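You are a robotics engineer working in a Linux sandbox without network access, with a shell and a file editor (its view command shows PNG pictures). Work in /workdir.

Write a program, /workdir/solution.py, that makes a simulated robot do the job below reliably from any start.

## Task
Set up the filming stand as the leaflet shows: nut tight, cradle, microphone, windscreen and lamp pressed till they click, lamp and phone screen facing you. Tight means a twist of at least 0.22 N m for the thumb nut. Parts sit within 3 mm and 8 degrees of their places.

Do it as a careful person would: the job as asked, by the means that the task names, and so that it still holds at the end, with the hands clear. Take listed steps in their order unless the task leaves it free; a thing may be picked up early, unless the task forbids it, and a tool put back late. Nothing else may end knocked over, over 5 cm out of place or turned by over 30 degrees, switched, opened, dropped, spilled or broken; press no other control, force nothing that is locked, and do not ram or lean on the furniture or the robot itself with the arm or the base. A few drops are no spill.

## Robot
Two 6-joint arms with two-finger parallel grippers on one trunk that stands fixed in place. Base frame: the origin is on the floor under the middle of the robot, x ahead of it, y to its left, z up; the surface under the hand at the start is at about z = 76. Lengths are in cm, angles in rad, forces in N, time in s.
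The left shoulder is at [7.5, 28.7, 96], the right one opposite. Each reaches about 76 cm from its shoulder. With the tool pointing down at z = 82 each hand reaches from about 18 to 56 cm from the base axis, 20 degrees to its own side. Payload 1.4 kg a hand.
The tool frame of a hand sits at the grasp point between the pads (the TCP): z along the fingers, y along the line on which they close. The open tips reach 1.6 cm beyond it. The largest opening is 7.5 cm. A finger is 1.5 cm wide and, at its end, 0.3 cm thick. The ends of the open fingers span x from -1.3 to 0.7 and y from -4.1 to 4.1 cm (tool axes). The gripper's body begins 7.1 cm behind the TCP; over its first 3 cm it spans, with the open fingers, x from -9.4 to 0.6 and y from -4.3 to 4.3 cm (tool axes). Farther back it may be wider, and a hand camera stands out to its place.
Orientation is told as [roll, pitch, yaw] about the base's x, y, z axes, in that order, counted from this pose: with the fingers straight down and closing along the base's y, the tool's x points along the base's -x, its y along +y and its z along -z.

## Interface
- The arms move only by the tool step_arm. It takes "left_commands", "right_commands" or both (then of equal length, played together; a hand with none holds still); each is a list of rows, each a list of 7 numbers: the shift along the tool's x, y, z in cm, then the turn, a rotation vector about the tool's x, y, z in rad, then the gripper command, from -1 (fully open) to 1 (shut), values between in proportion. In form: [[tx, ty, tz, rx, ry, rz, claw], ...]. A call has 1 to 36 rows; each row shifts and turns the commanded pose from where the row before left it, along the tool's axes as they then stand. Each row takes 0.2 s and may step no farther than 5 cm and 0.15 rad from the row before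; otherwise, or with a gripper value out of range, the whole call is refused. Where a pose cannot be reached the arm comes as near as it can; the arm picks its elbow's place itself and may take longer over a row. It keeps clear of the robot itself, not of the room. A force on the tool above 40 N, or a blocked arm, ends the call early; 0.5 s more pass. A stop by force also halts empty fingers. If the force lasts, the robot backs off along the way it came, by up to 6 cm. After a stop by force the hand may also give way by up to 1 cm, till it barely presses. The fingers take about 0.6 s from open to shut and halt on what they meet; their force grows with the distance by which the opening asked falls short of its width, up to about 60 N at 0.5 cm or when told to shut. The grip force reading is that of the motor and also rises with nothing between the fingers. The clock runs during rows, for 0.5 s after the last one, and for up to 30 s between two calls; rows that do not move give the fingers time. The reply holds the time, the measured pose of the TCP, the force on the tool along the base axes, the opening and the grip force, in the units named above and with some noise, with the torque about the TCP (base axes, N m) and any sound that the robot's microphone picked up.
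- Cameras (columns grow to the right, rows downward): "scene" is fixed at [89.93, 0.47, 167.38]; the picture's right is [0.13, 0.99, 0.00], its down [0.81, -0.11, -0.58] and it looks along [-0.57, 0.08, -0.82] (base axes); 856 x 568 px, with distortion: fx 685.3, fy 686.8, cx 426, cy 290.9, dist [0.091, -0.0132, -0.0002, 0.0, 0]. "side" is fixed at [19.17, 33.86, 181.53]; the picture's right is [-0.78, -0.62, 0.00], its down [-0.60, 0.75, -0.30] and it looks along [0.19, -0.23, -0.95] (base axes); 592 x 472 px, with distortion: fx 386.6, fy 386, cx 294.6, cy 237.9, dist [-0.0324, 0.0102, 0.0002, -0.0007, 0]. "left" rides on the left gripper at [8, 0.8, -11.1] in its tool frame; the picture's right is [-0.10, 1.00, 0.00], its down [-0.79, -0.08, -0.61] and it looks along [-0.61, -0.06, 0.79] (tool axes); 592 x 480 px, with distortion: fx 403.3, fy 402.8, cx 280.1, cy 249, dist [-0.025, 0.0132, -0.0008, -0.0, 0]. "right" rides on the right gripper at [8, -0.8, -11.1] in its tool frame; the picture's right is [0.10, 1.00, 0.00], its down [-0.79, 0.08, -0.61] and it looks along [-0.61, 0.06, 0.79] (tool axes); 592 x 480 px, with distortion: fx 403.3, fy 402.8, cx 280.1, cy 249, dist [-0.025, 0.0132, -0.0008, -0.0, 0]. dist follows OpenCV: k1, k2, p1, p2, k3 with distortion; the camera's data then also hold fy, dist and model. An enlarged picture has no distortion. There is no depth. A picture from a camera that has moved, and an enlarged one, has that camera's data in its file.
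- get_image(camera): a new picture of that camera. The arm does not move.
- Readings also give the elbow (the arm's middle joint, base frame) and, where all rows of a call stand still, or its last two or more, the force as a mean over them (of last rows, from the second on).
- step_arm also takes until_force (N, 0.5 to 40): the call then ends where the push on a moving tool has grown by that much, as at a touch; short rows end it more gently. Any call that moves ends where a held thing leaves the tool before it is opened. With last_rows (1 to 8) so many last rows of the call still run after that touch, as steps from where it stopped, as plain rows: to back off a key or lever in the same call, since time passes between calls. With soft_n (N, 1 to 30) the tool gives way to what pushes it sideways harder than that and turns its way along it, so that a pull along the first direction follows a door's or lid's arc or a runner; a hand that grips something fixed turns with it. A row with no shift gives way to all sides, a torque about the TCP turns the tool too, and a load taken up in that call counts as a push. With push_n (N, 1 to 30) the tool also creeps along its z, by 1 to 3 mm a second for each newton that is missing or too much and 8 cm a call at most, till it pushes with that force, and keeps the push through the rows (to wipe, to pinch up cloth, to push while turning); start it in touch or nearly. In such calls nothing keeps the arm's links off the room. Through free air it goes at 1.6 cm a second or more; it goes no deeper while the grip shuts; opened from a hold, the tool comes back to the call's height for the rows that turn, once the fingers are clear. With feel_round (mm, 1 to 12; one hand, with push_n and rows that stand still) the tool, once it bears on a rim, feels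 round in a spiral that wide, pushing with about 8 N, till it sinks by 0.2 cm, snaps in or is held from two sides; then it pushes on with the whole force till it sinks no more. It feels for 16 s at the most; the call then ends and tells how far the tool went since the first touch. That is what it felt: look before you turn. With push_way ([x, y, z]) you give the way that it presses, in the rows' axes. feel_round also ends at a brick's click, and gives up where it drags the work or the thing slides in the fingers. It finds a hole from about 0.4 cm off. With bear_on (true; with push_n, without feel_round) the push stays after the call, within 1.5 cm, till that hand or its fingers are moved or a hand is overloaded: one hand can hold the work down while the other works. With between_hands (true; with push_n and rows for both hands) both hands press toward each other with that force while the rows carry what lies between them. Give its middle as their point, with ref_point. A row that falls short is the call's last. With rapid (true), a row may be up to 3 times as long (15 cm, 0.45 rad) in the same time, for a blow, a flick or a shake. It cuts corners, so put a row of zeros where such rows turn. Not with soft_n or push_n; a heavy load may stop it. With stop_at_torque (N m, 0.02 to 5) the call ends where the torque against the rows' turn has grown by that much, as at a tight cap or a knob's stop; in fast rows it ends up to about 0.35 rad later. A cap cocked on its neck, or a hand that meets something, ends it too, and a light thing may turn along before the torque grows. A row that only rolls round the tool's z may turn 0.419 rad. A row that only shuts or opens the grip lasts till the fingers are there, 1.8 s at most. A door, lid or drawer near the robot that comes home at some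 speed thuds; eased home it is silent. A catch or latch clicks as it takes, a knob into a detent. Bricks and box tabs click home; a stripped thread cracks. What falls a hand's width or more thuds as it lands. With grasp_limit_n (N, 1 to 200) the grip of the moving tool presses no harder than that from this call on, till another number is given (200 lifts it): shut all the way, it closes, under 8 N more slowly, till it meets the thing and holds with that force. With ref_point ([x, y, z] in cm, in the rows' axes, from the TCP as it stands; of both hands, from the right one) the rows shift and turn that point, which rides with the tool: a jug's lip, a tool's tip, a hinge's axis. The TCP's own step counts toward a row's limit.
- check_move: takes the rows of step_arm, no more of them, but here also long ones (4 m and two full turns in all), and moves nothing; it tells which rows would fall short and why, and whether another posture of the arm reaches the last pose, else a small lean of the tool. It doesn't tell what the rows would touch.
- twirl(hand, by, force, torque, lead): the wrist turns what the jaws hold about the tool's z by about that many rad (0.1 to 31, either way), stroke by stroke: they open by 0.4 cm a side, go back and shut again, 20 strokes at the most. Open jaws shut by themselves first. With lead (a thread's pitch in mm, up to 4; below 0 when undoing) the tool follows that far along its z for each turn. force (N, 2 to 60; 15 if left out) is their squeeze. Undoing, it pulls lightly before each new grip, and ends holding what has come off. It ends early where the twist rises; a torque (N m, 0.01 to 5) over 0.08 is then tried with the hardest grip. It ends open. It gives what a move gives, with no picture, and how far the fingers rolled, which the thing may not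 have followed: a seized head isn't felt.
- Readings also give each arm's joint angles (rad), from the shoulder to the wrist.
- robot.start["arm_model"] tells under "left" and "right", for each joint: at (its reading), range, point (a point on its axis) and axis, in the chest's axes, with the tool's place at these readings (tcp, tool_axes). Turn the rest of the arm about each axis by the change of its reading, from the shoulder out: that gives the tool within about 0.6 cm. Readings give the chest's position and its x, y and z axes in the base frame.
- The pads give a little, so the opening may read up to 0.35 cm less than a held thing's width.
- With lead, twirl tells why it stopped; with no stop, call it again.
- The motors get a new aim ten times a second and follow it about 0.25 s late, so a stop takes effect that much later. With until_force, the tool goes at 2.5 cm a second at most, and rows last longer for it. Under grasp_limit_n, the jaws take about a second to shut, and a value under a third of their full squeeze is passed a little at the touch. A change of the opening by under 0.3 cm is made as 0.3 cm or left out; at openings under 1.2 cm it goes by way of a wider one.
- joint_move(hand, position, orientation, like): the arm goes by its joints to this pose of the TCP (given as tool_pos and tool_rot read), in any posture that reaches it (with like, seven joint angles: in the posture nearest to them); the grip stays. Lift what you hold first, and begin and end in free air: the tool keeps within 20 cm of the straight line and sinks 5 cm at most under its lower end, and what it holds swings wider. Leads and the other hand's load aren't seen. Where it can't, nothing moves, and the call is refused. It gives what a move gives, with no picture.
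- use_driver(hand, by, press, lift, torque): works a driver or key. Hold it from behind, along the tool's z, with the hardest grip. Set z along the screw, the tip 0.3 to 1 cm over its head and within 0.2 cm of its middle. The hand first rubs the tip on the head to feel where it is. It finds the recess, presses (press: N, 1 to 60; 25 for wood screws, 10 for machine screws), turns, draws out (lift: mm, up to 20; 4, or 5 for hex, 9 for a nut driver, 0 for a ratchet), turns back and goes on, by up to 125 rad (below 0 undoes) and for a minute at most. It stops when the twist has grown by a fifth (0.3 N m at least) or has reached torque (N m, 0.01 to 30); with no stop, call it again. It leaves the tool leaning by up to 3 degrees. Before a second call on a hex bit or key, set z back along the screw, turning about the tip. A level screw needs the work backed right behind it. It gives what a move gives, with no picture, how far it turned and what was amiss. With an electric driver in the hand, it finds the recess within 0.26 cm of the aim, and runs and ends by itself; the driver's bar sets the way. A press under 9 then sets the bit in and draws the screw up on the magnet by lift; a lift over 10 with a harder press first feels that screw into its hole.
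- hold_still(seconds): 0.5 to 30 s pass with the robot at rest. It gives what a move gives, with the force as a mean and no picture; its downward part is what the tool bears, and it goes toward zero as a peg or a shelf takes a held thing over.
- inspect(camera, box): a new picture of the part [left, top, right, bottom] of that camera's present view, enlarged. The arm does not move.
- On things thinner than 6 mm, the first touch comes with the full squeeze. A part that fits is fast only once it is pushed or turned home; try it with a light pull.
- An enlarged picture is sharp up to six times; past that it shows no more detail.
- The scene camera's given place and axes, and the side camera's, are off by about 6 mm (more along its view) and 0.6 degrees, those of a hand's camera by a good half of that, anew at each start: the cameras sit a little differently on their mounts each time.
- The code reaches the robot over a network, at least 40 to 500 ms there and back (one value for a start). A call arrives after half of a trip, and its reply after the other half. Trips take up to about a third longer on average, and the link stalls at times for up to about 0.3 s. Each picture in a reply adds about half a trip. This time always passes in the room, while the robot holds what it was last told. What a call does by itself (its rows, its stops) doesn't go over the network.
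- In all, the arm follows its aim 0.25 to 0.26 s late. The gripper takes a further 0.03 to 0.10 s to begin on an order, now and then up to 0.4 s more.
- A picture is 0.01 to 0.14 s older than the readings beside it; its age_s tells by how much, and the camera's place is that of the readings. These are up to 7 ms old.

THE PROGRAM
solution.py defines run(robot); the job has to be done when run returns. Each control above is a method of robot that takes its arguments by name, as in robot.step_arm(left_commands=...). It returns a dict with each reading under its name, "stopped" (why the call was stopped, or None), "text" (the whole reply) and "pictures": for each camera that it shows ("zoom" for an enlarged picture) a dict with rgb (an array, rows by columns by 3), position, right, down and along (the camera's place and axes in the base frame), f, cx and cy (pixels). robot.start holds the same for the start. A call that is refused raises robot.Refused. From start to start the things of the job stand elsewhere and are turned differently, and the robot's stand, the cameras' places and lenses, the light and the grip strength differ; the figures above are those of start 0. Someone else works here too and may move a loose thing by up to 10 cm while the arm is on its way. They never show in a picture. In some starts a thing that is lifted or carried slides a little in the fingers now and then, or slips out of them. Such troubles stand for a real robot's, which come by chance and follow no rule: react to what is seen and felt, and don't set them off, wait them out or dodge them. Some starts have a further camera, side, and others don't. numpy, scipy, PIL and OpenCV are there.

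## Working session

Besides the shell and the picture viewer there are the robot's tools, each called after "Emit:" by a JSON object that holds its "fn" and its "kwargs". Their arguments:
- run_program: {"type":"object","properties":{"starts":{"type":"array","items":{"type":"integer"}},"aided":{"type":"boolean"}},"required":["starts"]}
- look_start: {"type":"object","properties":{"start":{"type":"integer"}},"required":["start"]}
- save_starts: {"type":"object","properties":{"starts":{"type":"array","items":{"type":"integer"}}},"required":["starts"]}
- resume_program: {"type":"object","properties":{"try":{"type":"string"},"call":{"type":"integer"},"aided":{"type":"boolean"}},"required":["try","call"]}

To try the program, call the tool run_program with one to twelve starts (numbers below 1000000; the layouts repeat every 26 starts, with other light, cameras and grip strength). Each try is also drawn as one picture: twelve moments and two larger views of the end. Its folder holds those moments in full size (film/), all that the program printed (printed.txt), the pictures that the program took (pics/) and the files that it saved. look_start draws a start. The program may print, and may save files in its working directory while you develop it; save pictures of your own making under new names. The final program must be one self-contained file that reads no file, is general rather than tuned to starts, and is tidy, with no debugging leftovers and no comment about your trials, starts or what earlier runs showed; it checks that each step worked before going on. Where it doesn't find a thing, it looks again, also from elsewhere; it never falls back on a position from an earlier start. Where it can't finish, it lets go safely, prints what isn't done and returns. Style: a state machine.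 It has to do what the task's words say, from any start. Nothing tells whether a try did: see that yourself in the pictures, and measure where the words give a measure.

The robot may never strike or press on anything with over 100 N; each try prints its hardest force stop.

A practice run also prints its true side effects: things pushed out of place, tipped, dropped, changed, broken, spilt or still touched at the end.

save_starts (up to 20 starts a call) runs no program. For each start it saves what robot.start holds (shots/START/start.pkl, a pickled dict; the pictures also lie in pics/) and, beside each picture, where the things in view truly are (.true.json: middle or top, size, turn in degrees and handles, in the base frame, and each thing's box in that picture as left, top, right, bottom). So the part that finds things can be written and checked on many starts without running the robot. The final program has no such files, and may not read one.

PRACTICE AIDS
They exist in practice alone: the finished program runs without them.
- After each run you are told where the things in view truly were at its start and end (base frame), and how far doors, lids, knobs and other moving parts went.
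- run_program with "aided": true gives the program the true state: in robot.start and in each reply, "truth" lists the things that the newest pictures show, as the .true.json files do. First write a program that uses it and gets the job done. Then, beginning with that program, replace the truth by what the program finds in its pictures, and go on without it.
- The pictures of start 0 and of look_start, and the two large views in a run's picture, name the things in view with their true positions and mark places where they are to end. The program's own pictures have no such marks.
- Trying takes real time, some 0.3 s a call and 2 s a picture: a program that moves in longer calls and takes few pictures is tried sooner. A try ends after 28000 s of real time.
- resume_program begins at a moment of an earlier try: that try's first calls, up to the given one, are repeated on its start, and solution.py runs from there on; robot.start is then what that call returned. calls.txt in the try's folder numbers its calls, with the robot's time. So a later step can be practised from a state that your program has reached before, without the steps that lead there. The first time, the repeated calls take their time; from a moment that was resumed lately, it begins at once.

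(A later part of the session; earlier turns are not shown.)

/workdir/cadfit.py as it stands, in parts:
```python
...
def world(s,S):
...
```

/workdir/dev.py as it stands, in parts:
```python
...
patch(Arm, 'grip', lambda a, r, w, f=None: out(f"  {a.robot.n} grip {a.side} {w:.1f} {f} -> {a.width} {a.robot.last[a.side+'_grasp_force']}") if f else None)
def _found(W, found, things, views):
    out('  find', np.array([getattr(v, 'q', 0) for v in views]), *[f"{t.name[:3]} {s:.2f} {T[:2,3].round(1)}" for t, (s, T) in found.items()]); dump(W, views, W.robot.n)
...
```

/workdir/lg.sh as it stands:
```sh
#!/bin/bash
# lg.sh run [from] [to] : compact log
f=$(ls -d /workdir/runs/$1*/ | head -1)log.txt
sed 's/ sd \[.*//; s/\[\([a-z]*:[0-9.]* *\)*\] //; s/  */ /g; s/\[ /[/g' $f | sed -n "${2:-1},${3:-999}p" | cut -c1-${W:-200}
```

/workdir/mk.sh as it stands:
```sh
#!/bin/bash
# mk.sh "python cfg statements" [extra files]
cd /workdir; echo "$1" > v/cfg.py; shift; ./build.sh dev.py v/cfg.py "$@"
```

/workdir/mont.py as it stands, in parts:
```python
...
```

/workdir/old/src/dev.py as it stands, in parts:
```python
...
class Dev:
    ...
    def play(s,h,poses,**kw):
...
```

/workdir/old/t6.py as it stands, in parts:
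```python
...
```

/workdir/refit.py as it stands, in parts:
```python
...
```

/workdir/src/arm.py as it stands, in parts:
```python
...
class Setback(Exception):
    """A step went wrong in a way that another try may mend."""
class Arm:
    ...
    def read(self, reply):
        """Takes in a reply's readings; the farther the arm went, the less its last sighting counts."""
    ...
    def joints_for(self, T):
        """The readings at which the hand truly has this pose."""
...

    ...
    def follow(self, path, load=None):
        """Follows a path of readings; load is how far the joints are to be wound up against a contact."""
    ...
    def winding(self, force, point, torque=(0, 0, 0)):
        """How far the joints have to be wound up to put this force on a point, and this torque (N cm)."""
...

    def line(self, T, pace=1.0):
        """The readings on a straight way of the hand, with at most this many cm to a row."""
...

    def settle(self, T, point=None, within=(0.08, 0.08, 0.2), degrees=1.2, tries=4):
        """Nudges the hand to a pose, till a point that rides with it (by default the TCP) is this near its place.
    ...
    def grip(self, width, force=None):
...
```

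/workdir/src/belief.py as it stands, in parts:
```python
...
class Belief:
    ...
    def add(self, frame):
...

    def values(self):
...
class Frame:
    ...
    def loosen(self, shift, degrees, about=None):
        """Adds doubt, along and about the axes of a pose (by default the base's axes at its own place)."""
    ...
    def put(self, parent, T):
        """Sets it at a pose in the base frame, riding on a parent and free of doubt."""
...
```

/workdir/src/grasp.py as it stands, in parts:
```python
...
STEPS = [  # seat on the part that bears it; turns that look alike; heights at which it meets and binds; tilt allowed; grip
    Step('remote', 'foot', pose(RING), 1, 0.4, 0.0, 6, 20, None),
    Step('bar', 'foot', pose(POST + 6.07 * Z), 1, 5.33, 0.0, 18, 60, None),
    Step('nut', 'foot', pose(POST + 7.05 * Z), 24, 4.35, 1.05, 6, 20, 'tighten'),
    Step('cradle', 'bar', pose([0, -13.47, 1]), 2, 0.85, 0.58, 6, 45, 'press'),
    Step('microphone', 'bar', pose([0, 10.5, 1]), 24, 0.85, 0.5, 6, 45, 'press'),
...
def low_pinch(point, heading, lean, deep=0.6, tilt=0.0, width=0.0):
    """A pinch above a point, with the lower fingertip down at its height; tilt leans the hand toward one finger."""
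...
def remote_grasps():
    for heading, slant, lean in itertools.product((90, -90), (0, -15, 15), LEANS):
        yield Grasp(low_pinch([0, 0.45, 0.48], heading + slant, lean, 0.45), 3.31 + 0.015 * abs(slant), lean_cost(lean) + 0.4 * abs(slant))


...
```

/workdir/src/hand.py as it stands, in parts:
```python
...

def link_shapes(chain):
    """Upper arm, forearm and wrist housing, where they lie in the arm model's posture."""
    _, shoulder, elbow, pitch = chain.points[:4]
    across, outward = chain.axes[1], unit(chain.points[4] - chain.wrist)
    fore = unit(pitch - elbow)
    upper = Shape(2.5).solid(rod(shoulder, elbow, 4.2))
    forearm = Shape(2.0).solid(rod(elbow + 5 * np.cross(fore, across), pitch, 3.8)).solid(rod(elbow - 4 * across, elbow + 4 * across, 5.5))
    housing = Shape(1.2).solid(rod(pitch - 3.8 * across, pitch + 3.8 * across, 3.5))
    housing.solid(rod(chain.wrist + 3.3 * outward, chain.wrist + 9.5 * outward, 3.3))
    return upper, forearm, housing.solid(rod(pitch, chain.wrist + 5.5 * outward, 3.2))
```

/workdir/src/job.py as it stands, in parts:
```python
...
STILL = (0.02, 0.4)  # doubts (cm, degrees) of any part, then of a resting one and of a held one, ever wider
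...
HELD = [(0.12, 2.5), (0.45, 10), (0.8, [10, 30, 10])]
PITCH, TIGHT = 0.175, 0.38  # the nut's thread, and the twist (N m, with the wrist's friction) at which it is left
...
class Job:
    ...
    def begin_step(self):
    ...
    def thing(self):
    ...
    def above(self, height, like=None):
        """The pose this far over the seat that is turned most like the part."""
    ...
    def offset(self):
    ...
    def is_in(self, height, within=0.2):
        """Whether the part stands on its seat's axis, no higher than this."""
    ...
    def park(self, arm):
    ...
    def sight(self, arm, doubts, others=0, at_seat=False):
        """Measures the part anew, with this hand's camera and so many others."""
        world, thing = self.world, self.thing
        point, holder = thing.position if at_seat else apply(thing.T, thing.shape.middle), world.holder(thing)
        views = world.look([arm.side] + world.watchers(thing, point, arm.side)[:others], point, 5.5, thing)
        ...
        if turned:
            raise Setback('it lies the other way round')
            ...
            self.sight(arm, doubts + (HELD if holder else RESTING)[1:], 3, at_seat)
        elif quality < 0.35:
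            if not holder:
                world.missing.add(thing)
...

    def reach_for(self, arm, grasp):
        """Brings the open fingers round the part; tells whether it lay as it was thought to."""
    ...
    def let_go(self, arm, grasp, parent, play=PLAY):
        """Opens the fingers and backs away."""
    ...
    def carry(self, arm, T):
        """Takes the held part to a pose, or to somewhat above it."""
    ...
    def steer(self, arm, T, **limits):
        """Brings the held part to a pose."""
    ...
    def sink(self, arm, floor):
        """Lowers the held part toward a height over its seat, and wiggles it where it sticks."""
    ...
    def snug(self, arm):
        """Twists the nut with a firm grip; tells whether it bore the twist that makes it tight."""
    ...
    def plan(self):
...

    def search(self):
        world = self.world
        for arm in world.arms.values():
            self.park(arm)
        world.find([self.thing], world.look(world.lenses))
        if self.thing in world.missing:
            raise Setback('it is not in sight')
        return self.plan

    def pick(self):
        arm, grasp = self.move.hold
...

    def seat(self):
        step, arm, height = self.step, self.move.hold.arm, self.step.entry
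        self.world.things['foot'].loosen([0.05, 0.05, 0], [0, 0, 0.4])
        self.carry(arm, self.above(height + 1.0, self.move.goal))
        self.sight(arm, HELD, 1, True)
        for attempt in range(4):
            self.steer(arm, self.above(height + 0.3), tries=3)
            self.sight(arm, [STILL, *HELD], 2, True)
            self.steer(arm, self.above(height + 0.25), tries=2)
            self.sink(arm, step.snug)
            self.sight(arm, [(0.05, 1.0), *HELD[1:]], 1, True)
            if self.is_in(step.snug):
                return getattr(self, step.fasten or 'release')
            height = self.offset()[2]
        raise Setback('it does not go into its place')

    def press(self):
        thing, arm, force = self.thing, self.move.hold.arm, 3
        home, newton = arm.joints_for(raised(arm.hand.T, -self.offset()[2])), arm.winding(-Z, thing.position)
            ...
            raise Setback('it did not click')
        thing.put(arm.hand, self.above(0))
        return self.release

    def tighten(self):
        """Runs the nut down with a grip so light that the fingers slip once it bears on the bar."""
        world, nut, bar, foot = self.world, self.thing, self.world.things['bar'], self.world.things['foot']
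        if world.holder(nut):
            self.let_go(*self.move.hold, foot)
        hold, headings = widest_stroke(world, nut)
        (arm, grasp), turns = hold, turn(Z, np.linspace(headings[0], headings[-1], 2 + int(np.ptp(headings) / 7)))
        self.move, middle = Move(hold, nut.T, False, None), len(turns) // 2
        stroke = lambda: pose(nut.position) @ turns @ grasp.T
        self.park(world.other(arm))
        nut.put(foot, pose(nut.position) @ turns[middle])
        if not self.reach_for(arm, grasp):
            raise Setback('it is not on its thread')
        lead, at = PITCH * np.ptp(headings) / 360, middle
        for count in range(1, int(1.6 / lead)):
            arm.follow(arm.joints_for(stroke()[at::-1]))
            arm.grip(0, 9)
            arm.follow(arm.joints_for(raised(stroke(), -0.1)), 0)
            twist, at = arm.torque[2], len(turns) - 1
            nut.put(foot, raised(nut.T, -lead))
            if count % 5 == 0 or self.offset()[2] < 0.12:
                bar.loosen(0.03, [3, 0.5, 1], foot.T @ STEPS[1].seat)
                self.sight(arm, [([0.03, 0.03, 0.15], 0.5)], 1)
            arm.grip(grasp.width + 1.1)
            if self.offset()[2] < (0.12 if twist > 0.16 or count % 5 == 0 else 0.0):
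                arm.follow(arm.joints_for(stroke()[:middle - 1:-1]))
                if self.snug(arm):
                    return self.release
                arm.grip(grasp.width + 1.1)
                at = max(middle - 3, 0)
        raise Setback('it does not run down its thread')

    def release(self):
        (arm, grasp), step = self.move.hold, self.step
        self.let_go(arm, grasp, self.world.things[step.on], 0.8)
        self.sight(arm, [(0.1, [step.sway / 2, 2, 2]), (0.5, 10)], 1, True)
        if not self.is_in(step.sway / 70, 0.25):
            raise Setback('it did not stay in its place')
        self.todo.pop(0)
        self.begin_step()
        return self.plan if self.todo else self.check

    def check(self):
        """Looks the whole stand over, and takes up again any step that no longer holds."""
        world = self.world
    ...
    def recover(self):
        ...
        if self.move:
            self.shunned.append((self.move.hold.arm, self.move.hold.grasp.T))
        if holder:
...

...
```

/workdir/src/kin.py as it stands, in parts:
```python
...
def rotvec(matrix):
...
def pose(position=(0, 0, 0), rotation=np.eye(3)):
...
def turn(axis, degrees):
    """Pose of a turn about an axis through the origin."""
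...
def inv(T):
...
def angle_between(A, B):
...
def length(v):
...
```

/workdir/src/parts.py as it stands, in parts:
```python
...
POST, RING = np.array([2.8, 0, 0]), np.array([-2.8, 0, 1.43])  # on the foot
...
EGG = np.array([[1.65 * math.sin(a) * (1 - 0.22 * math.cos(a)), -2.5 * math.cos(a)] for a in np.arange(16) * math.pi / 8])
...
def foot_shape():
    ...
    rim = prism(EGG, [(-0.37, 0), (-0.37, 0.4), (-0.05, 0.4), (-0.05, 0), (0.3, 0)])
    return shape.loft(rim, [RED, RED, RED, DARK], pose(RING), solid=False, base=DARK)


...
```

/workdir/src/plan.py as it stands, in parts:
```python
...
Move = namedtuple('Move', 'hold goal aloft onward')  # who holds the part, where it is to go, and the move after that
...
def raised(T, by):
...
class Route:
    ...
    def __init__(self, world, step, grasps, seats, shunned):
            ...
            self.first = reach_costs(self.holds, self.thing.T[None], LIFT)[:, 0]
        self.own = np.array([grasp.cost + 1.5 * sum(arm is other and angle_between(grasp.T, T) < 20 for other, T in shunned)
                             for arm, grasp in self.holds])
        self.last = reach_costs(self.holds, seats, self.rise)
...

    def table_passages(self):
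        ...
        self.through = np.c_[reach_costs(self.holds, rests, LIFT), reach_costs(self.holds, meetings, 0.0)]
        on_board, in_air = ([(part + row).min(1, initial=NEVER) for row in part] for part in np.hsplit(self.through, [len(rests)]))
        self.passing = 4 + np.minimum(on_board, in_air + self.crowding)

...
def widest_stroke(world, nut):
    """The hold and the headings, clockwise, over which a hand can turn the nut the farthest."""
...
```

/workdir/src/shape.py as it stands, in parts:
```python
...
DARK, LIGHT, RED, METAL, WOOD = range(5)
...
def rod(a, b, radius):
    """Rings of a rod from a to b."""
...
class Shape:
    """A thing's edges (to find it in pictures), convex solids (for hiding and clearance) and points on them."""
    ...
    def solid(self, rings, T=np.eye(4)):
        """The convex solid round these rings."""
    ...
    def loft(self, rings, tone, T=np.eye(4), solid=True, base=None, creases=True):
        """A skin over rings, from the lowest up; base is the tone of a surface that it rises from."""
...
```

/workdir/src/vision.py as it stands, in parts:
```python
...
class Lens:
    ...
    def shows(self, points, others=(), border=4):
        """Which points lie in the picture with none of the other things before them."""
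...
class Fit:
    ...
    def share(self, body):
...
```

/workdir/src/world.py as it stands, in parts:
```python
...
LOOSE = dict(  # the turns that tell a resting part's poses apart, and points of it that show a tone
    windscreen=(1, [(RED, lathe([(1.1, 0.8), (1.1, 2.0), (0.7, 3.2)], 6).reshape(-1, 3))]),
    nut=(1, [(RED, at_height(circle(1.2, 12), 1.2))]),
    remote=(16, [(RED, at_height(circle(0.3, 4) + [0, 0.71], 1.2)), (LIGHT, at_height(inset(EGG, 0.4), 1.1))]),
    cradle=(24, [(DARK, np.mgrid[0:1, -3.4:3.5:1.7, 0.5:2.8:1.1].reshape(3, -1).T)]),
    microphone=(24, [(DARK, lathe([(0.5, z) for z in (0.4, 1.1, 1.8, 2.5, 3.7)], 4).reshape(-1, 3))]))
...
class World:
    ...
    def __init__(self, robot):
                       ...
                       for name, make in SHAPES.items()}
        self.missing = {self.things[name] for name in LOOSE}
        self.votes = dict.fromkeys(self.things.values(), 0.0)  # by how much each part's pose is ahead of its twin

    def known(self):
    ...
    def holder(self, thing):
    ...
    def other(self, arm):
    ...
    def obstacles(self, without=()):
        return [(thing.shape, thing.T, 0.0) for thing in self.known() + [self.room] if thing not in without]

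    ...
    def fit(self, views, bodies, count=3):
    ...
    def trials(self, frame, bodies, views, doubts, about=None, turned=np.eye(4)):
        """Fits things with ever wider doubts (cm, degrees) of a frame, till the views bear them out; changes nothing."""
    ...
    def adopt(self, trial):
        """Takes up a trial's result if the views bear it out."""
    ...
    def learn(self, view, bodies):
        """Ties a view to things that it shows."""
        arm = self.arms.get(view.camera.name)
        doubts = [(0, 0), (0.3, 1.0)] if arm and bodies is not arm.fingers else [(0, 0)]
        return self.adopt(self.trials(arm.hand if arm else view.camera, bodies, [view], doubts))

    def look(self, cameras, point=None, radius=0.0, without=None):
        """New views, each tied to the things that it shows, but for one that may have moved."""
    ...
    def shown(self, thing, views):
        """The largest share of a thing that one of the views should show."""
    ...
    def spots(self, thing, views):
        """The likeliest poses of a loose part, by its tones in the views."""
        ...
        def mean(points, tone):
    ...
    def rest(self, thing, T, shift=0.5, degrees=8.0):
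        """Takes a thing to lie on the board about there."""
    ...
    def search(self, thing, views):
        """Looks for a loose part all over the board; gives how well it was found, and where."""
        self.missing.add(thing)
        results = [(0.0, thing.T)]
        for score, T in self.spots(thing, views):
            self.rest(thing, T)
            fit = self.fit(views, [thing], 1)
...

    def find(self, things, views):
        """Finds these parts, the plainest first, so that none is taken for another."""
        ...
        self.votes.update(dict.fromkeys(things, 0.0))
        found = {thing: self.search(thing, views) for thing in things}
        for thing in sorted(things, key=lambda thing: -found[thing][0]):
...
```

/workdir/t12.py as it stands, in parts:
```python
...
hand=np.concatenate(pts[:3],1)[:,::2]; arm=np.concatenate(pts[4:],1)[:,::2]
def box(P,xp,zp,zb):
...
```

```bash
cd /workdir && ls shots | head -30 | tr '\n' ' '; ls shots/10/pics; python3 mont.py v/m.png 2 0.8 shots/10/pics/*scene.png shots/18/pics/*scene.png shots/9/pics/*scene.png shots/16/pics/*scene.png; cat t6.py; cat tools.py
```

```text
0 1 10 11 12 13 14 15 16 17 18 19 2 20 21 22 23 24 25 3 4 5 6 7 8 9 000_left.json
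000_left.png
000_left.true.json
000_right.json
000_right.png
000_right.true.json
000_scene.json
000_scene.png
000_scene.true.json
000_side.json
000_side.png
000_side.true.json
exec(open('tools.py').read())
class Fake: pass
def hl(T):
    z=T[:3,2]; return f"h{np.degrees(np.arctan2(z[1],z[0])):.0f} l{np.degrees(np.arccos(-z[2])):.0f}"
parts=sys.argv[1].split(','); G={}
for s in map(int,sys.argv[2:]):
    r=Fake(); r.start=start(s); W=World(r); P=true_poses(s); W.missing=set()
    W.board.put(None,P['board'])
    for n,t in W.things.items(): t.put(W.board,P[n])
    line=f"{s} {P['board'][:2,3].round()}"
    for st in STEPS:
        th=W.things[st.part]; seats=W.things[st.on].T@st.seat@turn(Z,np.arange(st.turns)*360/st.turns)
        if st.part=='phone': seats=seats[:1]
        if st.part in parts or parts==['all']:
            if st.part not in G: G[st.part]=usable_grasps(th,W.arms['left'])
            t0=time.time()
            try:
                R=Route(W,st,G[st.part],seats,[]); m=R.solve(); line+=f" |{st.part[:3]} {R.cheapest()[1]:.0f} "; T=th.T
                while m:
                    line+=f"{m.hold.arm.side[0].upper()}{m.hold.grasp.width:.1f}{m.hold.grasp.T[:3,3].round().astype(int).tolist()}({hl(T@m.hold.grasp.T)}>{hl(m.goal@m.hold.grasp.T)})" if parts!=['all'] else m.hold.arm.side[0].upper()
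                    line+='^' if m.aloft else '_' if m.onward else ''; T=m.goal; m=m.onward
            except Setback as e: line+=f" |{st.part[:3]} FAIL"
            if time.time()-t0>3: line+=f" {time.time()-t0:.0f}s"
        th.put(W.things[st.on],seats[0] if st.part!='nut' else raised(seats[0],-1.93))
    print(line,flush=True)
import pickle,json,glob,os,sys,time
ORDER='head kin shape parts hand grasp belief vision arm world plan job'.split()
for _f in ORDER:
    if os.path.exists(f'/workdir/src/{_f}.py'): exec(compile(open(f'/workdir/src/{_f}.py').read(),f'src/{_f}.py','exec'))
np.set_printoptions(precision=2,suppress=True,linewidth=170)
def overlay(view,bodies,others=(),scale=1,flip=False,gamma=0.7):
    im=cv2.resize((255*(np.clip(view.rgb,0,255)/255)**gamma).astype(np.uint8)[:,:,::-1],None,fx=scale,fy=scale,interpolation=cv2.INTER_CUBIC).copy()
    for b in bodies:
        o=Outline(view,b,others or bodies,4.0)
        if len(o)<2: continue
        o.place().candidates(4); g,t=o.misfit(1.8)
        for p,tt in zip(o.uv,t):
            u,v=np.round((p+.5)*scale-.5).astype(int); im[v:v+2,u:u+2]=(0,255,0) if tt>.35 else (255,0,255)
    return cv2.rotate(im,cv2.ROTATE_180) if flip else im
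def sheet(ims,path,cols=3,labels=None):
    h=max(i.shape[0] for i in ims);w=max(i.shape[1] for i in ims)
    M=np.zeros(((len(ims)+cols-1)//cols*h,min(cols,len(ims))*w,3),np.uint8)
    for k,i in enumerate(ims):
        i=i.copy()
        if labels: cv2.putText(i,str(labels[k]),(3,14),cv2.FONT_HERSHEY_SIMPLEX,0.45,(0,255,255),1)
        M[k//cols*h:k//cols*h+i.shape[0],k%cols*w:k%cols*w+i.shape[1]]=i
    cv2.imwrite(path,M)
def truth(s):
    T={}
    for f in glob.glob(f'/workdir/shots/{s}/pics/*.true.json'):
        for t in json.load(open(f))['things']: T[t['name'].split()[-1]]=t
    return T
def start(s): return pickle.load(open(f'/workdir/shots/{s}/start.pkl','rb'))
def Tread(r,h): return pose(r[h+'_tool_pos'],Rotation.from_euler('xyz',r[h+'_tool_rot']).as_matrix()@TOOL_DOWN)
def true_poses(s):
    t=truth(s);b=np.array([*t['board']['centre'][:2],76.9]); xy=lambda n:pose([*t[n]['centre'][:2],76.9])
    B=dict(board=pose(b),foot=pose(b+[5,0,0]),bar=pose(b+[-12,1,1]),phone=pose(b+[7.5,-32,0])@turn(Z,90),lamp=pose(b+[7,30,1.2]),
      nut=xy('nut'),windscreen=xy('windscreen'),remote=xy('remote')@turn(Z,t['remote']['yaw']+90))
    B['cradle']=xy('cradle')@pose([0,0,.8])@turn(Z,t['cradle']['yaw']-90)@turn(Y,90)@pose([0,0,-1.15])
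    B['microphone']=xy('microphone')@pose([0,0,1.05])@turn(Z,t['microphone']['yaw'])@turn(Y,90)@pose([0,0,-2.65])
    return B
```

View /workdir/v/m.png

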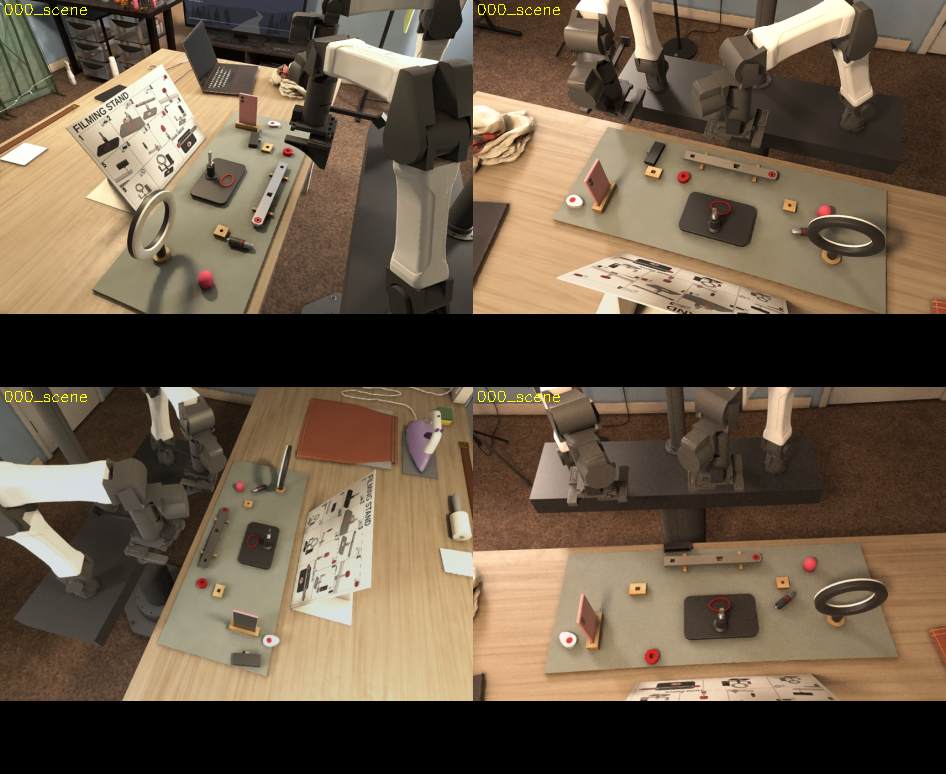

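```bash
cd /workdir && cp -r src src_bak5 && python3 - <<'EOF'
import re
def sub(f, a, b, n=1):
    s=open(f).read(); assert s.count(a)>=1, (f,a); assert n==0 or s.count(a)==n, (f,a,s.count(a)); open(f,'w').write(s.replace(a,b))
# ring wall as solids
sub('src/parts.py', """    return shape.loft(rim, [RED, RED, RED, DARK], pose(RING), solid=False, base=DARK)""",
"""    for k in range(len(EGG)):
        shape.solid(rim[:4, [k - 1, k]].swapaxes(0, 1), pose(RING))
    return shape.loft(rim, [RED, RED, RED, DARK], pose(RING), solid=False, base=DARK)""")
sub('src/grasp.py', "low_pinch([0, 0.45, 0.48], heading + slant, lean, 0.45)", "low_pinch([0, 0.45, 0.56], heading + slant, lean, 0.42)")
# trunk
sub('src/hand.py', "def link_shapes(chain):", '''def trunk_shape():
    """The plate that bears the arms, and the mast on it."""
    return Shape(2.5).solid(box((-6, 17), (-42, 42), (78, 86))).solid(rod((0, 0, 86), (0, 0, 130), 4.5))


def link_shapes(chain):''')
sub('src/world.py', "        self.missing = {self.things[name] for name in LOOSE}\n", "        self.trunk, self.missing = trunk_shape(), {self.things[name] for name in LOOSE}\n")
sub('src/world.py', """        return [(thing.shape, thing.T, 0.0) for thing in self.known() + [self.room] if thing not in without]""",
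"""        things = [(thing.shape, thing.T, 0.0) for thing in self.known() + [self.room] if thing not in without]
        return things + [(self.trunk, pose(), 0.0)]""")
sub('src/world.py', '''        """Ties a view to things that it shows."""
        arm = self.arms.get(view.camera.name)
        doubts = [(0, 0), (0.3, 1.0)] if arm and bodies is not arm.fingers else [(0, 0)]
        return self.adopt(self.trials(arm.hand if arm else view.camera, bodies, [view], doubts))
''','''        """Ties a view to things that it shows; where they fit badly, the hand may be off or the foot pushed."""
        arm, foot = self.arms.get(view.camera.name), self.things['foot']
        doubts = [(0, 0), (0.3, 1.0)] if arm and bodies is not arm.fingers else [(0, 0)]
        best = self.trials(arm.hand if arm else view.camera, bodies, [view], doubts)
        if best.fit.share(foot) < 0.45 and best.fit.shares.get(foot, (0, 0))[1] > 25:
            pushed = self.trials(foot, bodies, [view], [([0.8, 0.8, 0], [0, 0, 5])])
            best = pushed if pushed.merit > max(best.merit + 0.08, 0.45) else best
        return self.adopt(best)
''')
sub('src/world.py', '''        """Looks for a loose part all over the board; gives how well it was found, and where."""
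        self.missing.add(thing)
        results = [(0.0, thing.T)]
        for score, T in self.spots(thing, views):
''','''        """Looks for a loose part all over the board; gives how well it was found, and where."""
        self.missing.add(thing)
        results = [(0.0, thing.T)]
        for score, T in self.spots(thing, views):
''')
EOF
grep -n "mast\|trunk" t12.py | head; sed -n 1,40p t12.py
```

```text
exec(open('tools.py').read())
import re
from scipy.optimize import minimize
D=pickle.load(open('/workdir/runs/028_start5/body.pkl','rb')); S=pickle.load(open('/workdir/runs/028_start5/start.pkl','rb'))
class R: start=S
W=World(R); res=[]
for side in HANDS:
    arm=W.arms[side]; T=[];y=[];sh=[]
    for s,aims,text in D:
        if 'other arm' in text or s!=side: continue
        m=re.match(r'.*short: row ([\d, ]+)',text); bad=[int(v)-1 for v in m.group(1).split(',')] if m else []
        for k,A in enumerate(aims):
            first=not bad or k<=bad[0]
            if k in bad and (not first or k==0): continue
            T.append(A); y.append(k in bad); sh.append(float(re.search(r'short by ([\d.]+)',text).group(1)) if k in bad else 0)
    T=np.array(T); q=arm.chain.inverse(T); B=arm.placed(q,7.5)
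    pts=[apply(P,s.cloud[ConvexHull(s.cloud).vertices]) for s,P,m in B]
    own=np.minimum.reduce([B[3][0].gap(B[k][0],inv(B[3][1])@B[k][1],12) for k in (0,1,2,5)])
    res.append((T,np.array(y),np.array(sh),own,q,[p*[1,arm.sign,1] for p in pts]))
T,y,sh,own,q=[np.concatenate([r[i] for r in res]) for i in range(5)]
n=[min(r[5][i].shape[1] for r in res) for i in range(6)]
pts=[np.concatenate([r[5][i][:,:n[i]] for r in res]) for i in range(6)]
hand=np.concatenate(pts[:3],1)[:,::2]; arm=np.concatenate(pts[4:],1)[:,::2]
def box(P,xp,zp,zb):
    d=np.stack([P[...,0]-xp,np.maximum(P[...,2]-zp,zb-P[...,2])],-1); return (length(np.maximum(d,0))+np.minimum(d.max(-1),0)).min(1)
def gaps(p):
    al=np.concatenate([hand,arm],1)
    base=np.hypot(np.hypot(al[...,0]-7.5,al[...,1]-28.7),np.maximum(al[...,2]-p[7],0)).min(1)-p[6]
    return np.c_[box(hand,*p[:3])-p[3],box(arm,*p[:3])-p[3],np.hypot(al[...,0]-p[4],al[...,1]).min(1)-p[5],base,own-p[8]]
def loss(p,s): g=gaps(p).min(1); return np.minimum(np.logaddexp(0,np.where(y,g,-g)/s),8).sum()+0.01*((p-p0)**2).sum()
p0=np.array([12,89,84,2,0,5,6,96,0.]); p=p0
keep=(gaps(p).min(1)<9)|y; hand,arm,own,y,sh,T,q=hand[keep],arm[keep],own[keep],y[keep],sh[keep],T[keep],q[keep]
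for s in (1,0.4): p=minimize(loss,p,args=(s,),method='Nelder-Mead',options=dict(maxfev=500,initial_simplex=np.vstack([p,p+np.eye(9)*1.5]))).x
G=gaps(p); g=G.min(1); print(p,len(y),y.sum(),'miss',(y&(g>0)).sum(),'false',(~y&(g<0)).sum())
print('blame',np.bincount(G[y].argmin(1),minlength=5)); print(np.sort(g[y])[-25:]); print(np.sort(g[~y])[:25])
for i in np.flatnonzero(y&(g>0.7))[:14]: print(T[i,:3,3],q[i],G[i],sh[i])
```

```bash
cd /workdir && cat > ed.py <<'EOF'
def sub(f, a, b, n=1):
    f='/workdir/'+f; s=open(f).read(); assert s.count(a)>=1, (f,a); assert n==0 or s.count(a)==n, (f,a,s.count(a)); open(f,'w').write(s.replace(a,b))
def redef(f, name, text):
    """replace a def (method or function) by new text"""
    import re
    f='/workdir/'+f; L=open(f).read().split('\n')
    idx=[i for i,l in enumerate(L) if re.match(r'\s*(def|class) '+name+r'\b',l) and (len(l)-len(l.lstrip()))==(len(text)-len(text.lstrip(' ')))]
    assert len(idx)==1,(name,idx); i=idx[0]; ind=len(L[i])-len(L[i].lstrip()); j=i+1
    while j<len(L) and (not L[j].strip() or len(L[j])-len(L[j].lstrip())>ind): j+=1
    while not L[j-1].strip(): j-=1
    open(f,'w').write('\n'.join(L[:i]+text.rstrip('\n').split('\n')+L[j:]))
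EOF
python3 - <<'EOF'
import sys; sys.path.insert(0,'/workdir')
from ed import *
sub('src/grasp.py', "low_pinch([0, 0.45, 0.56], heading + slant, lean, 0.42)", "low_pinch([0, 0.45, 0.53], heading + slant, lean, 0.45)")
J='src/job.py'
sub(J, """        elif quality < 0.35:
            if not holder:""", """        elif quality < 0.35 and world.shown(thing, views) > 0.3:
            if not holder:""")
redef(J,'snug','''    def snug(self, arm, room):
        """Twists the nut with a firm grip, by so many degrees at most; tells whether it bore the twist that makes it tight."""
        arm.grip(0, 45)
        axis, gripped, twists, turned = pose(self.thing.position), arm.hand.T, [0.0], 0.0
        while len(twists) < 20 and turned > -room and np.mean(twists[-2:]) < TIGHT:
            wound = arm.winding(np.zeros(3), axis[:3, 3], -min(25 + 8 * len(twists), 52) * Z)
            arm.follow(arm.joints_for(axis @ turn(Z, turned - np.array([0.6, 1.2])) @ inv(axis) @ gripped), wound)
            turned = math.degrees(rotvec(arm.hand.T[:3, :3] @ gripped[:3, :3].T)[2])
            twists.append(arm.torque[2])
        arm.follow([arm.q], 0)
        return np.mean(twists[-2:]) >= TIGHT

    def mount(self, step, degrees):
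        """Takes a part to be home, but for its play."""
        thing, seats = self.world.things[step.part], self.seats(step)
        seat = seats[angle_between(seats, thing.T).argmin()]
        thing.put(self.world.things[step.on], seat).loosen(0.03, degrees, seat)

    def unsettle(self):
        """Allows for a touch having shifted whatever bears the seat."""
        for bearer in self.world.things[self.step.on].line()[:-1]:
            bearer.loosen([0.05, 0.05, 0], [0, 0, 0.4])
''')
redef(J,'seat','''    def seat(self):
        step, arm, height = self.step, self.move.hold.arm, self.step.entry
        self.unsettle()
        self.carry(arm, self.above(height + 1.0, self.move.goal))
        self.sight(arm, HELD, 1, True)
        for attempt in range(4):
            self.steer(arm, self.above(height + 0.3), tries=3)
            self.sight(arm, [STILL, *HELD], 2, True)
            self.steer(arm, self.above(height + 0.25), tries=2)
            self.sink(arm, step.snug)
            if self.offset()[2] > step.snug + 0.2:
                self.unsettle()
            self.sight(arm, [(0.05, 1.0), *HELD[1:]], 2, True)
            if self.is_in(step.snug):
                return getattr(self, step.fasten or 'release')
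            height = self.offset()[2]
        raise Setback('it does not go into its place')
''')
redef(J,'tighten','''    def tighten(self):
        """Runs the nut down with a grip so light that the fingers slip once it bears on the bar."""
        world, nut, bar, foot = self.world, self.thing, self.world.things['bar'], self.world.things['foot']
        if world.holder(nut):
            self.let_go(*self.move.hold, foot)
        hold, headings = widest_stroke(world, nut)
        (arm, grasp), turns = hold, turn(Z, np.linspace(headings[0], headings[-1], 2 + int(np.ptp(headings) / 7)))
        self.move, middle = Move(hold, nut.T, False, None), len(turns) // 2
        stroke = lambda: pose(nut.position) @ turns @ grasp.T
        self.park(world.other(arm))
        nut.put(foot, pose(nut.position) @ turns[middle])
        if not self.reach_for(arm, grasp):
            raise Setback('it is not on its thread')
        lead = PITCH * np.ptp(headings) / 360
        for count in range(1, int(1.6 / lead)):
            arm.follow(arm.joints_for(stroke()[middle::-1]))
            arm.grip(0, 9)
            arm.follow(arm.joints_for(raised(stroke(), -0.1)), 0)
            twist = arm.torque[2]
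            nut.put(foot, raised(nut.T, -min(lead, max(self.offset()[2], 0))))
            arm.grip(grasp.width + 1.1)
            arm.follow(arm.joints_for(stroke()[:middle - 1:-1]))
            if count % 5 == 0 or self.offset()[2] < 0.12:
                bar.loosen(0.03, [3, 0.5, 1], foot.T @ STEPS[1].seat)
                self.sight(arm, [([0.03, 0.03, 0.15], 0.5)], 1)
            if self.offset()[2] < (0.15 if twist > 0.16 or count % 5 == 0 else 0.03):
                arm.settle(stroke()[middle], within=0.15, degrees=2, tries=2)
                if self.snug(arm, np.ptp(headings) / 2):
                    self.mount(STEPS[1], [0.3, 0.3, 1.5])
                    return self.release
                arm.grip(grasp.width + 1.1)
        raise Setback('it does not run down its thread')
''')
redef(J,'release','''    def release(self):
        (arm, grasp), step = self.move.hold, self.step
        self.let_go(arm, grasp, self.world.things[step.on], 0.8)
        self.unsettle()
        self.mount(step, [0.5, 0.5, 2] if step.fasten else [step.sway / 2, 2, 2])
        self.sight(arm, [(0.05, 0.5), (0.5, 10)], 1, True)
        if not self.is_in(step.sway / 70, 0.6 if arm.clicked else 0.25):
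            raise Setback('it did not stay in its place')
        self.todo.pop(0)
        self.begin_step()
        return self.plan if self.todo else self.check
''')
sub(J, """        thing.put(arm.hand, self.above(0))
        return self.release""", """        return self.release""")
sub(J, "            self.shunned.append((self.move.hold.arm, self.move.hold.grasp.T))", "            self.shunned.append(self.move)")
P='src/plan.py'
sub(P, """        self.own = np.array([grasp.cost + 1.5 * sum(arm is other and angle_between(grasp.T, T) < 20 for other, T in shunned)
                             for arm, grasp in self.holds])""", """        self.shunned, tried = shunned, [move.hold for move in shunned]
        self.own = np.array([grasp.cost + 1.5 * sum(arm is other and angle_between(grasp.T, like.T) < 20 for other, like in tried)
                             for arm, grasp in self.holds])""")
sub(P, """        on_board, in_air =""", """        for move in self.shunned:
            self.through += length(self.stations[:, :3, 3] - move.goal[:3, 3]) < 5
        on_board, in_air =""")
EOF
W=170 ./lg.sh 027_start5 | grep -v "push rows" | sed -n '1,110p' | grep -n "remote\|>>\|!!" | cut -c1-170 | head -70
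```

```text
1:== 0 remote survey clock 0 real 0 cpu 0
3:== 6 remote plan clock 15 real 197 cpu 36
5:== 6 remote pick clock 15 real 197 cpu 36
6: 10 see remote 0.83 v50 togrip [-9.1 0.4 -68.9]mm [0.2 1.2 0.2]
8: 12 see remote 0.80 v82 togrip [-0.4 -0.4 -28.4]mm [-0.3 0.3 0.4]
10: 15 see remote 0.76 v113 togrip [-3.1 -1.9 0.6]mm [0.4 -0.4 -0.3]
13: 21 see remote 0.65 v124 inhand 
14:== 21 remote plan clock 71 real 807 cpu 151
16:== 21 remote set_down clock 71 real 808 cpu 152
17: 24 see remote 0.61 v137 inhand [-0.1 0.4 0. ]mm [0. -0.4 0.2]
19: 30 see remote 0.76 v165 togrip [-10. -0.4 -66.1]mm [0.5 0.5 0.3]
20:== 30 remote plan clock 96 real 835 cpu 154
22:== 30 remote pick clock 96 real 835 cpu 154
23: 37 see remote 0.79 v165 togrip [-10. 4.3 -63.1]mm [-1.2 1.5 0.5]
25: 40 see remote 0.64 v165 togrip [1. 2.2 -28.6]mm [0.3 0.5 0.1]
27: 43 see remote 0.64 v165 togrip [-0.2 -1.8 0.6]mm [0.1 0.5 0.5]
30: 48 see remote 0.57 v165 inhand 
31:== 48 remote plan clock 138 real 874 cpu 157
33:== 48 remote seat clock 138 real 874 cpu 157
34: 52 see remote 0.61 v165 inhand [0.2 0.3 -0. ]mm [-0.3 -0.7 1.4] toseat [2.2 1.1 36.1]mm [-0.3 -0.4 1.4]
36: 57 see remote 0.68 v165 inhand [0. 0.3 0.1]mm [0. 0.1 0.3] toseat [0.6 0.5 8.6]mm [-0.2 0.1 0.4]
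38: 61 see remote 0.63 v165 inhand [-0.6 -3.9 -0.4]mm [0.9 -0. 0.6] toseat [-0.8 -4. 0.7]mm [0.7 0.3 0.4]
40: 65 see remote 0.69 v165 inhand [0.9 4.8 0.4]mm [-1.6 0.3 0.1] toseat [-0.2 3.4 4.3]mm [-1.2 0.3 0.4]
42: 71 see remote 0.63 v165 inhand [-0.5 -4.1 -0.4]mm [0.9 -0.1 -0.6] toseat [-0.3 -3.6 0.8]mm [0.5 0.4 -0.5]
44: 73 see remote 0.66 v165 inhand [0.2 1.1 -0.1]mm [-1.1 0.3 -0.7] toseat [-1.1 0.3 4.9]mm [-0.4 0.9 -0.5]
46: 77 see remote 0.67 v165 inhand [-0.6 -7.2 -1.2]mm [0.6 -1.3 -1.7] toseat [-0.5 -8.8 -0.4]mm [-0.1 -0.6 -1.7]
48: 81 see remote 0.72 v165 inhand [0.4 8.1 1.2]mm [-1.1 1.2 1.9] toseat [0.2 8.9 5.1]mm [-1.5 1.2 1.9]
50: 87 see remote 0.66 v165 inhand [-0.4 -3. -0.1]mm [0.8 -0.6 -0.1] toseat [-0.3 -3.2 0.9]mm [0.7 -0.2 -0.2]
51: !! SETBACK it does not go into its place
52:== 87 remote recover clock 207 real 1009 cpu 164
54:== 89 remote plan clock 211 real 1016 cpu 164
56:== 89 remote seat clock 211 real 1016 cpu 164
57: 92 see remote 0.59 v165 inhand [0.5 3.6 0.6]mm [-0.3 0.3 -0.8] toseat [2.6 4.6 34.1]mm [0.1 0.1 -0.6]
59: 96 see remote 0.70 v165 inhand [-0.1 0. -0.2]mm [-0.6 0.1 0.5] toseat [0.6 1.4 6.6]mm [-0.2 -0.3 0.3]
61: 100 see remote 0.70 v165 inhand [-0.1 -1.8 -0.1]mm [1.1 -0.1 -0.7] toseat [0.2 -1.9 1.2]mm [0.9 -0.6 -0.8]
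62:== 100 remote release clock 226 real 1039 cpu 166
63: 104 see remote 0.83 v165 toseat [0.2 -0. 0.8]mm [-0.2 -0.1 -0.3]
91: >> 149 left hand out of reach, approached as far as the arm can: row 4 (row 4: the arm would meet the robot's body; short by 0.6 cm and 0.0 rad)
92: !! SETBACK the left hand fell short
```

```bash
cd /workdir && python3 refit.py 027_start5 61 71 77 87 100 2>&1 | cut -c1-200; python3 mont.py v/m.png 2 0.9 v/ov/0061_*.jpg v/ov/0077_*.jpg
```

```text
  61 see remote 0.68 v165 [left:0.67] inhand [ 0.  -0.1 -0.1]mm [-0.1  0.  -0.1] toseat [-0.2 -0.2  1. ]mm [-0.4  0.3 -0.4] sd [0.39 0.65 0.33]
  71 see remote 0.72 v165 [left:0.66] inhand [-0.1 -0.1  0.1]mm [-0.3  0.1 -0.4] toseat [0.1 0.3 1.2]mm [-0.7  0.5 -0.4] sd [0.44 1.18 0.39]
  77 see remote 0.65 v165 [left:0.67] inhand [0.  0.3 0. ]mm [0.1 0.  0.1] toseat [ 0.1 -0.8  0.9]mm [-0.7  0.7  0.1] sd [0.43 1.38 0.41]
  87 see remote 0.69 v165 [left:0.68] inhand [0.1 0.3 0.3]mm [-0.3  0.  -0.1] toseat [0.1 0.3 1.3]mm [-0.4  0.5 -0.2] sd [0.43 1.34 0.42]
  100 see remote 0.70 v165 [left:0.67] inhand [-0.  0. -0.]mm [-0.1 -0.  -0. ] toseat [ 0.4 -0.1  1.3]mm [-0.3 -0.5 -0.2] sd [0.39 0.73 0.34]
```

View /workdir/v/m.png

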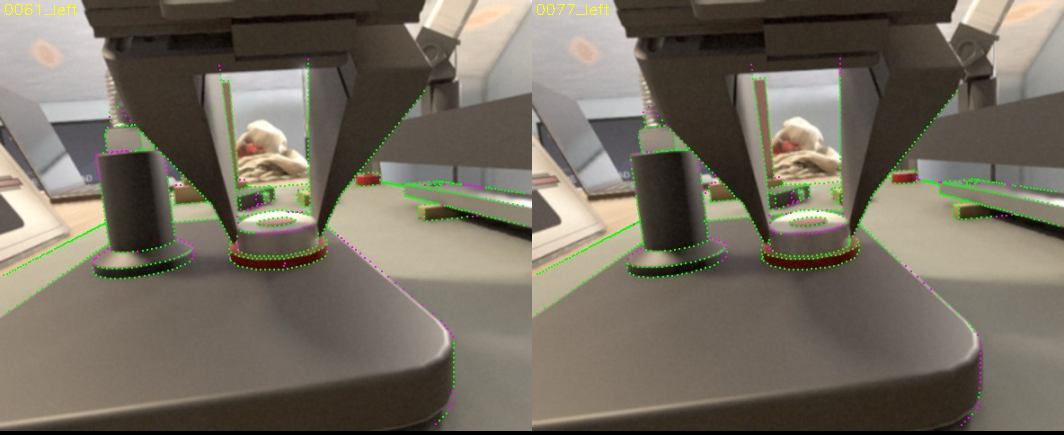

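```bash
cd /workdir && python3 - <<'EOF'
import sys; sys.path.insert(0,'/workdir')
from ed import *
J='src/job.py'; W='src/world.py'
redef(W,'search','''    def search(self, thing, views, hints):
        """Looks for a part at the hinted poses and all over the board; gives how well it was found, and where."""
        self.missing.add(thing)
        results = [(0.0, thing.T)]
        for score, T in [(0.4, T) for T in hints] + (self.spots(thing, views) if thing.name in LOOSE else []):
            self.rest(thing, T)
            fit = self.fit(views, [thing], 1)
            results.append((fit.share(thing) * min(1.0, 0.4 + score), thing.T))
        self.missing.add(thing)
        return max(results, key=lambda result: result[0])
''')
sub(W,"def find(self, things, views):","def find(self, things, views, hints=()):")
sub(W,"self.search(thing, views)","self.search(thing, views, hints)",2)
redef(J,'search','''    def search(self):
        world, thing = self.world, self.thing
        for arm in world.arms.values():
            self.park(arm)
        hints = [thing.T, self.above(0), self.above(self.step.snug)]
        world.find([thing], world.look(world.lenses), hints)
        if thing in world.missing:
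            raise Setback('it is not in sight')
        return self.plan
''')
sub('dev.py',"def _found(W, found, things, views):","def _found(W, found, things, views, *a):")
EOF
./mk.sh "pass" && python3 t11.py 2>&1 | cut -c1-220 | tail -18
```

```text
py rss now 12 peak 12 cpu 0.0
import rss now 80 peak 80 cpu 0.5
world rss now 87 peak 87 cpu 0.6
board rss now 188 peak 193 cpu 4.3
  find [0.64 0.71 0.69 0.61] win 0.72 [38.4 39.5] nut 0.77 [ 34.1 -16.2] rem 0.74 [ 44.7 -23.4] cra 0.67 [ 52.2 -15.1] mic 0.43 [39.3 31.8]
find rss now 197 peak 238 cpu 8.0
  route L3.3[-0.   1.4  2.1] [ 44.3 -22.1  78.9] h-74 l44 > [48.7 11.2 80.3] h-91 l44 cost 2.7
remote rss now 197 peak 238 cpu 8.1
  route L3.0[-0.   0.6  0.8] [34.5 11.6 78.6] h-91 l44 > [54.3 10.4 83.7] h-91 l44 cost 1.9
bar rss now 197 peak 238 cpu 8.3
  route L3.5[-0.3  0.6  2. ] [ 33.8 -15.6  78.8] h-61 l34 > [53.7  9.9 86.9] h-16 l34 cost 1.0
nut rss now 197 peak 238 cpu 8.7
  route R3.5[-1.8  2.1  0.9] [ 54.  -13.7  79.3] h-28 l16 > [36.   3.7 95.4] h53 l55 ^ L1.6[-0.  -2.2  2.5] [40.9  3.4 95.6] h-98 l56 > [34.4 -4.8 81.3] h-91 l15 cost 17.4
cradle rss now 213 peak 238 cpu 10.2
  route L2.1[-0.9  0.   0.9] [40.2 32.  78.7] h18 l24 > [42.9 -3.2 78.7] h-61 l24 _ R2.1[-0.9  0.   1.7] [43.2 -3.9 78.7] h119 l30 > [34.  20.8 80.5] h44 l60 cost 9.3
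microphone rss now 213 peak 238 cpu 11.6
```

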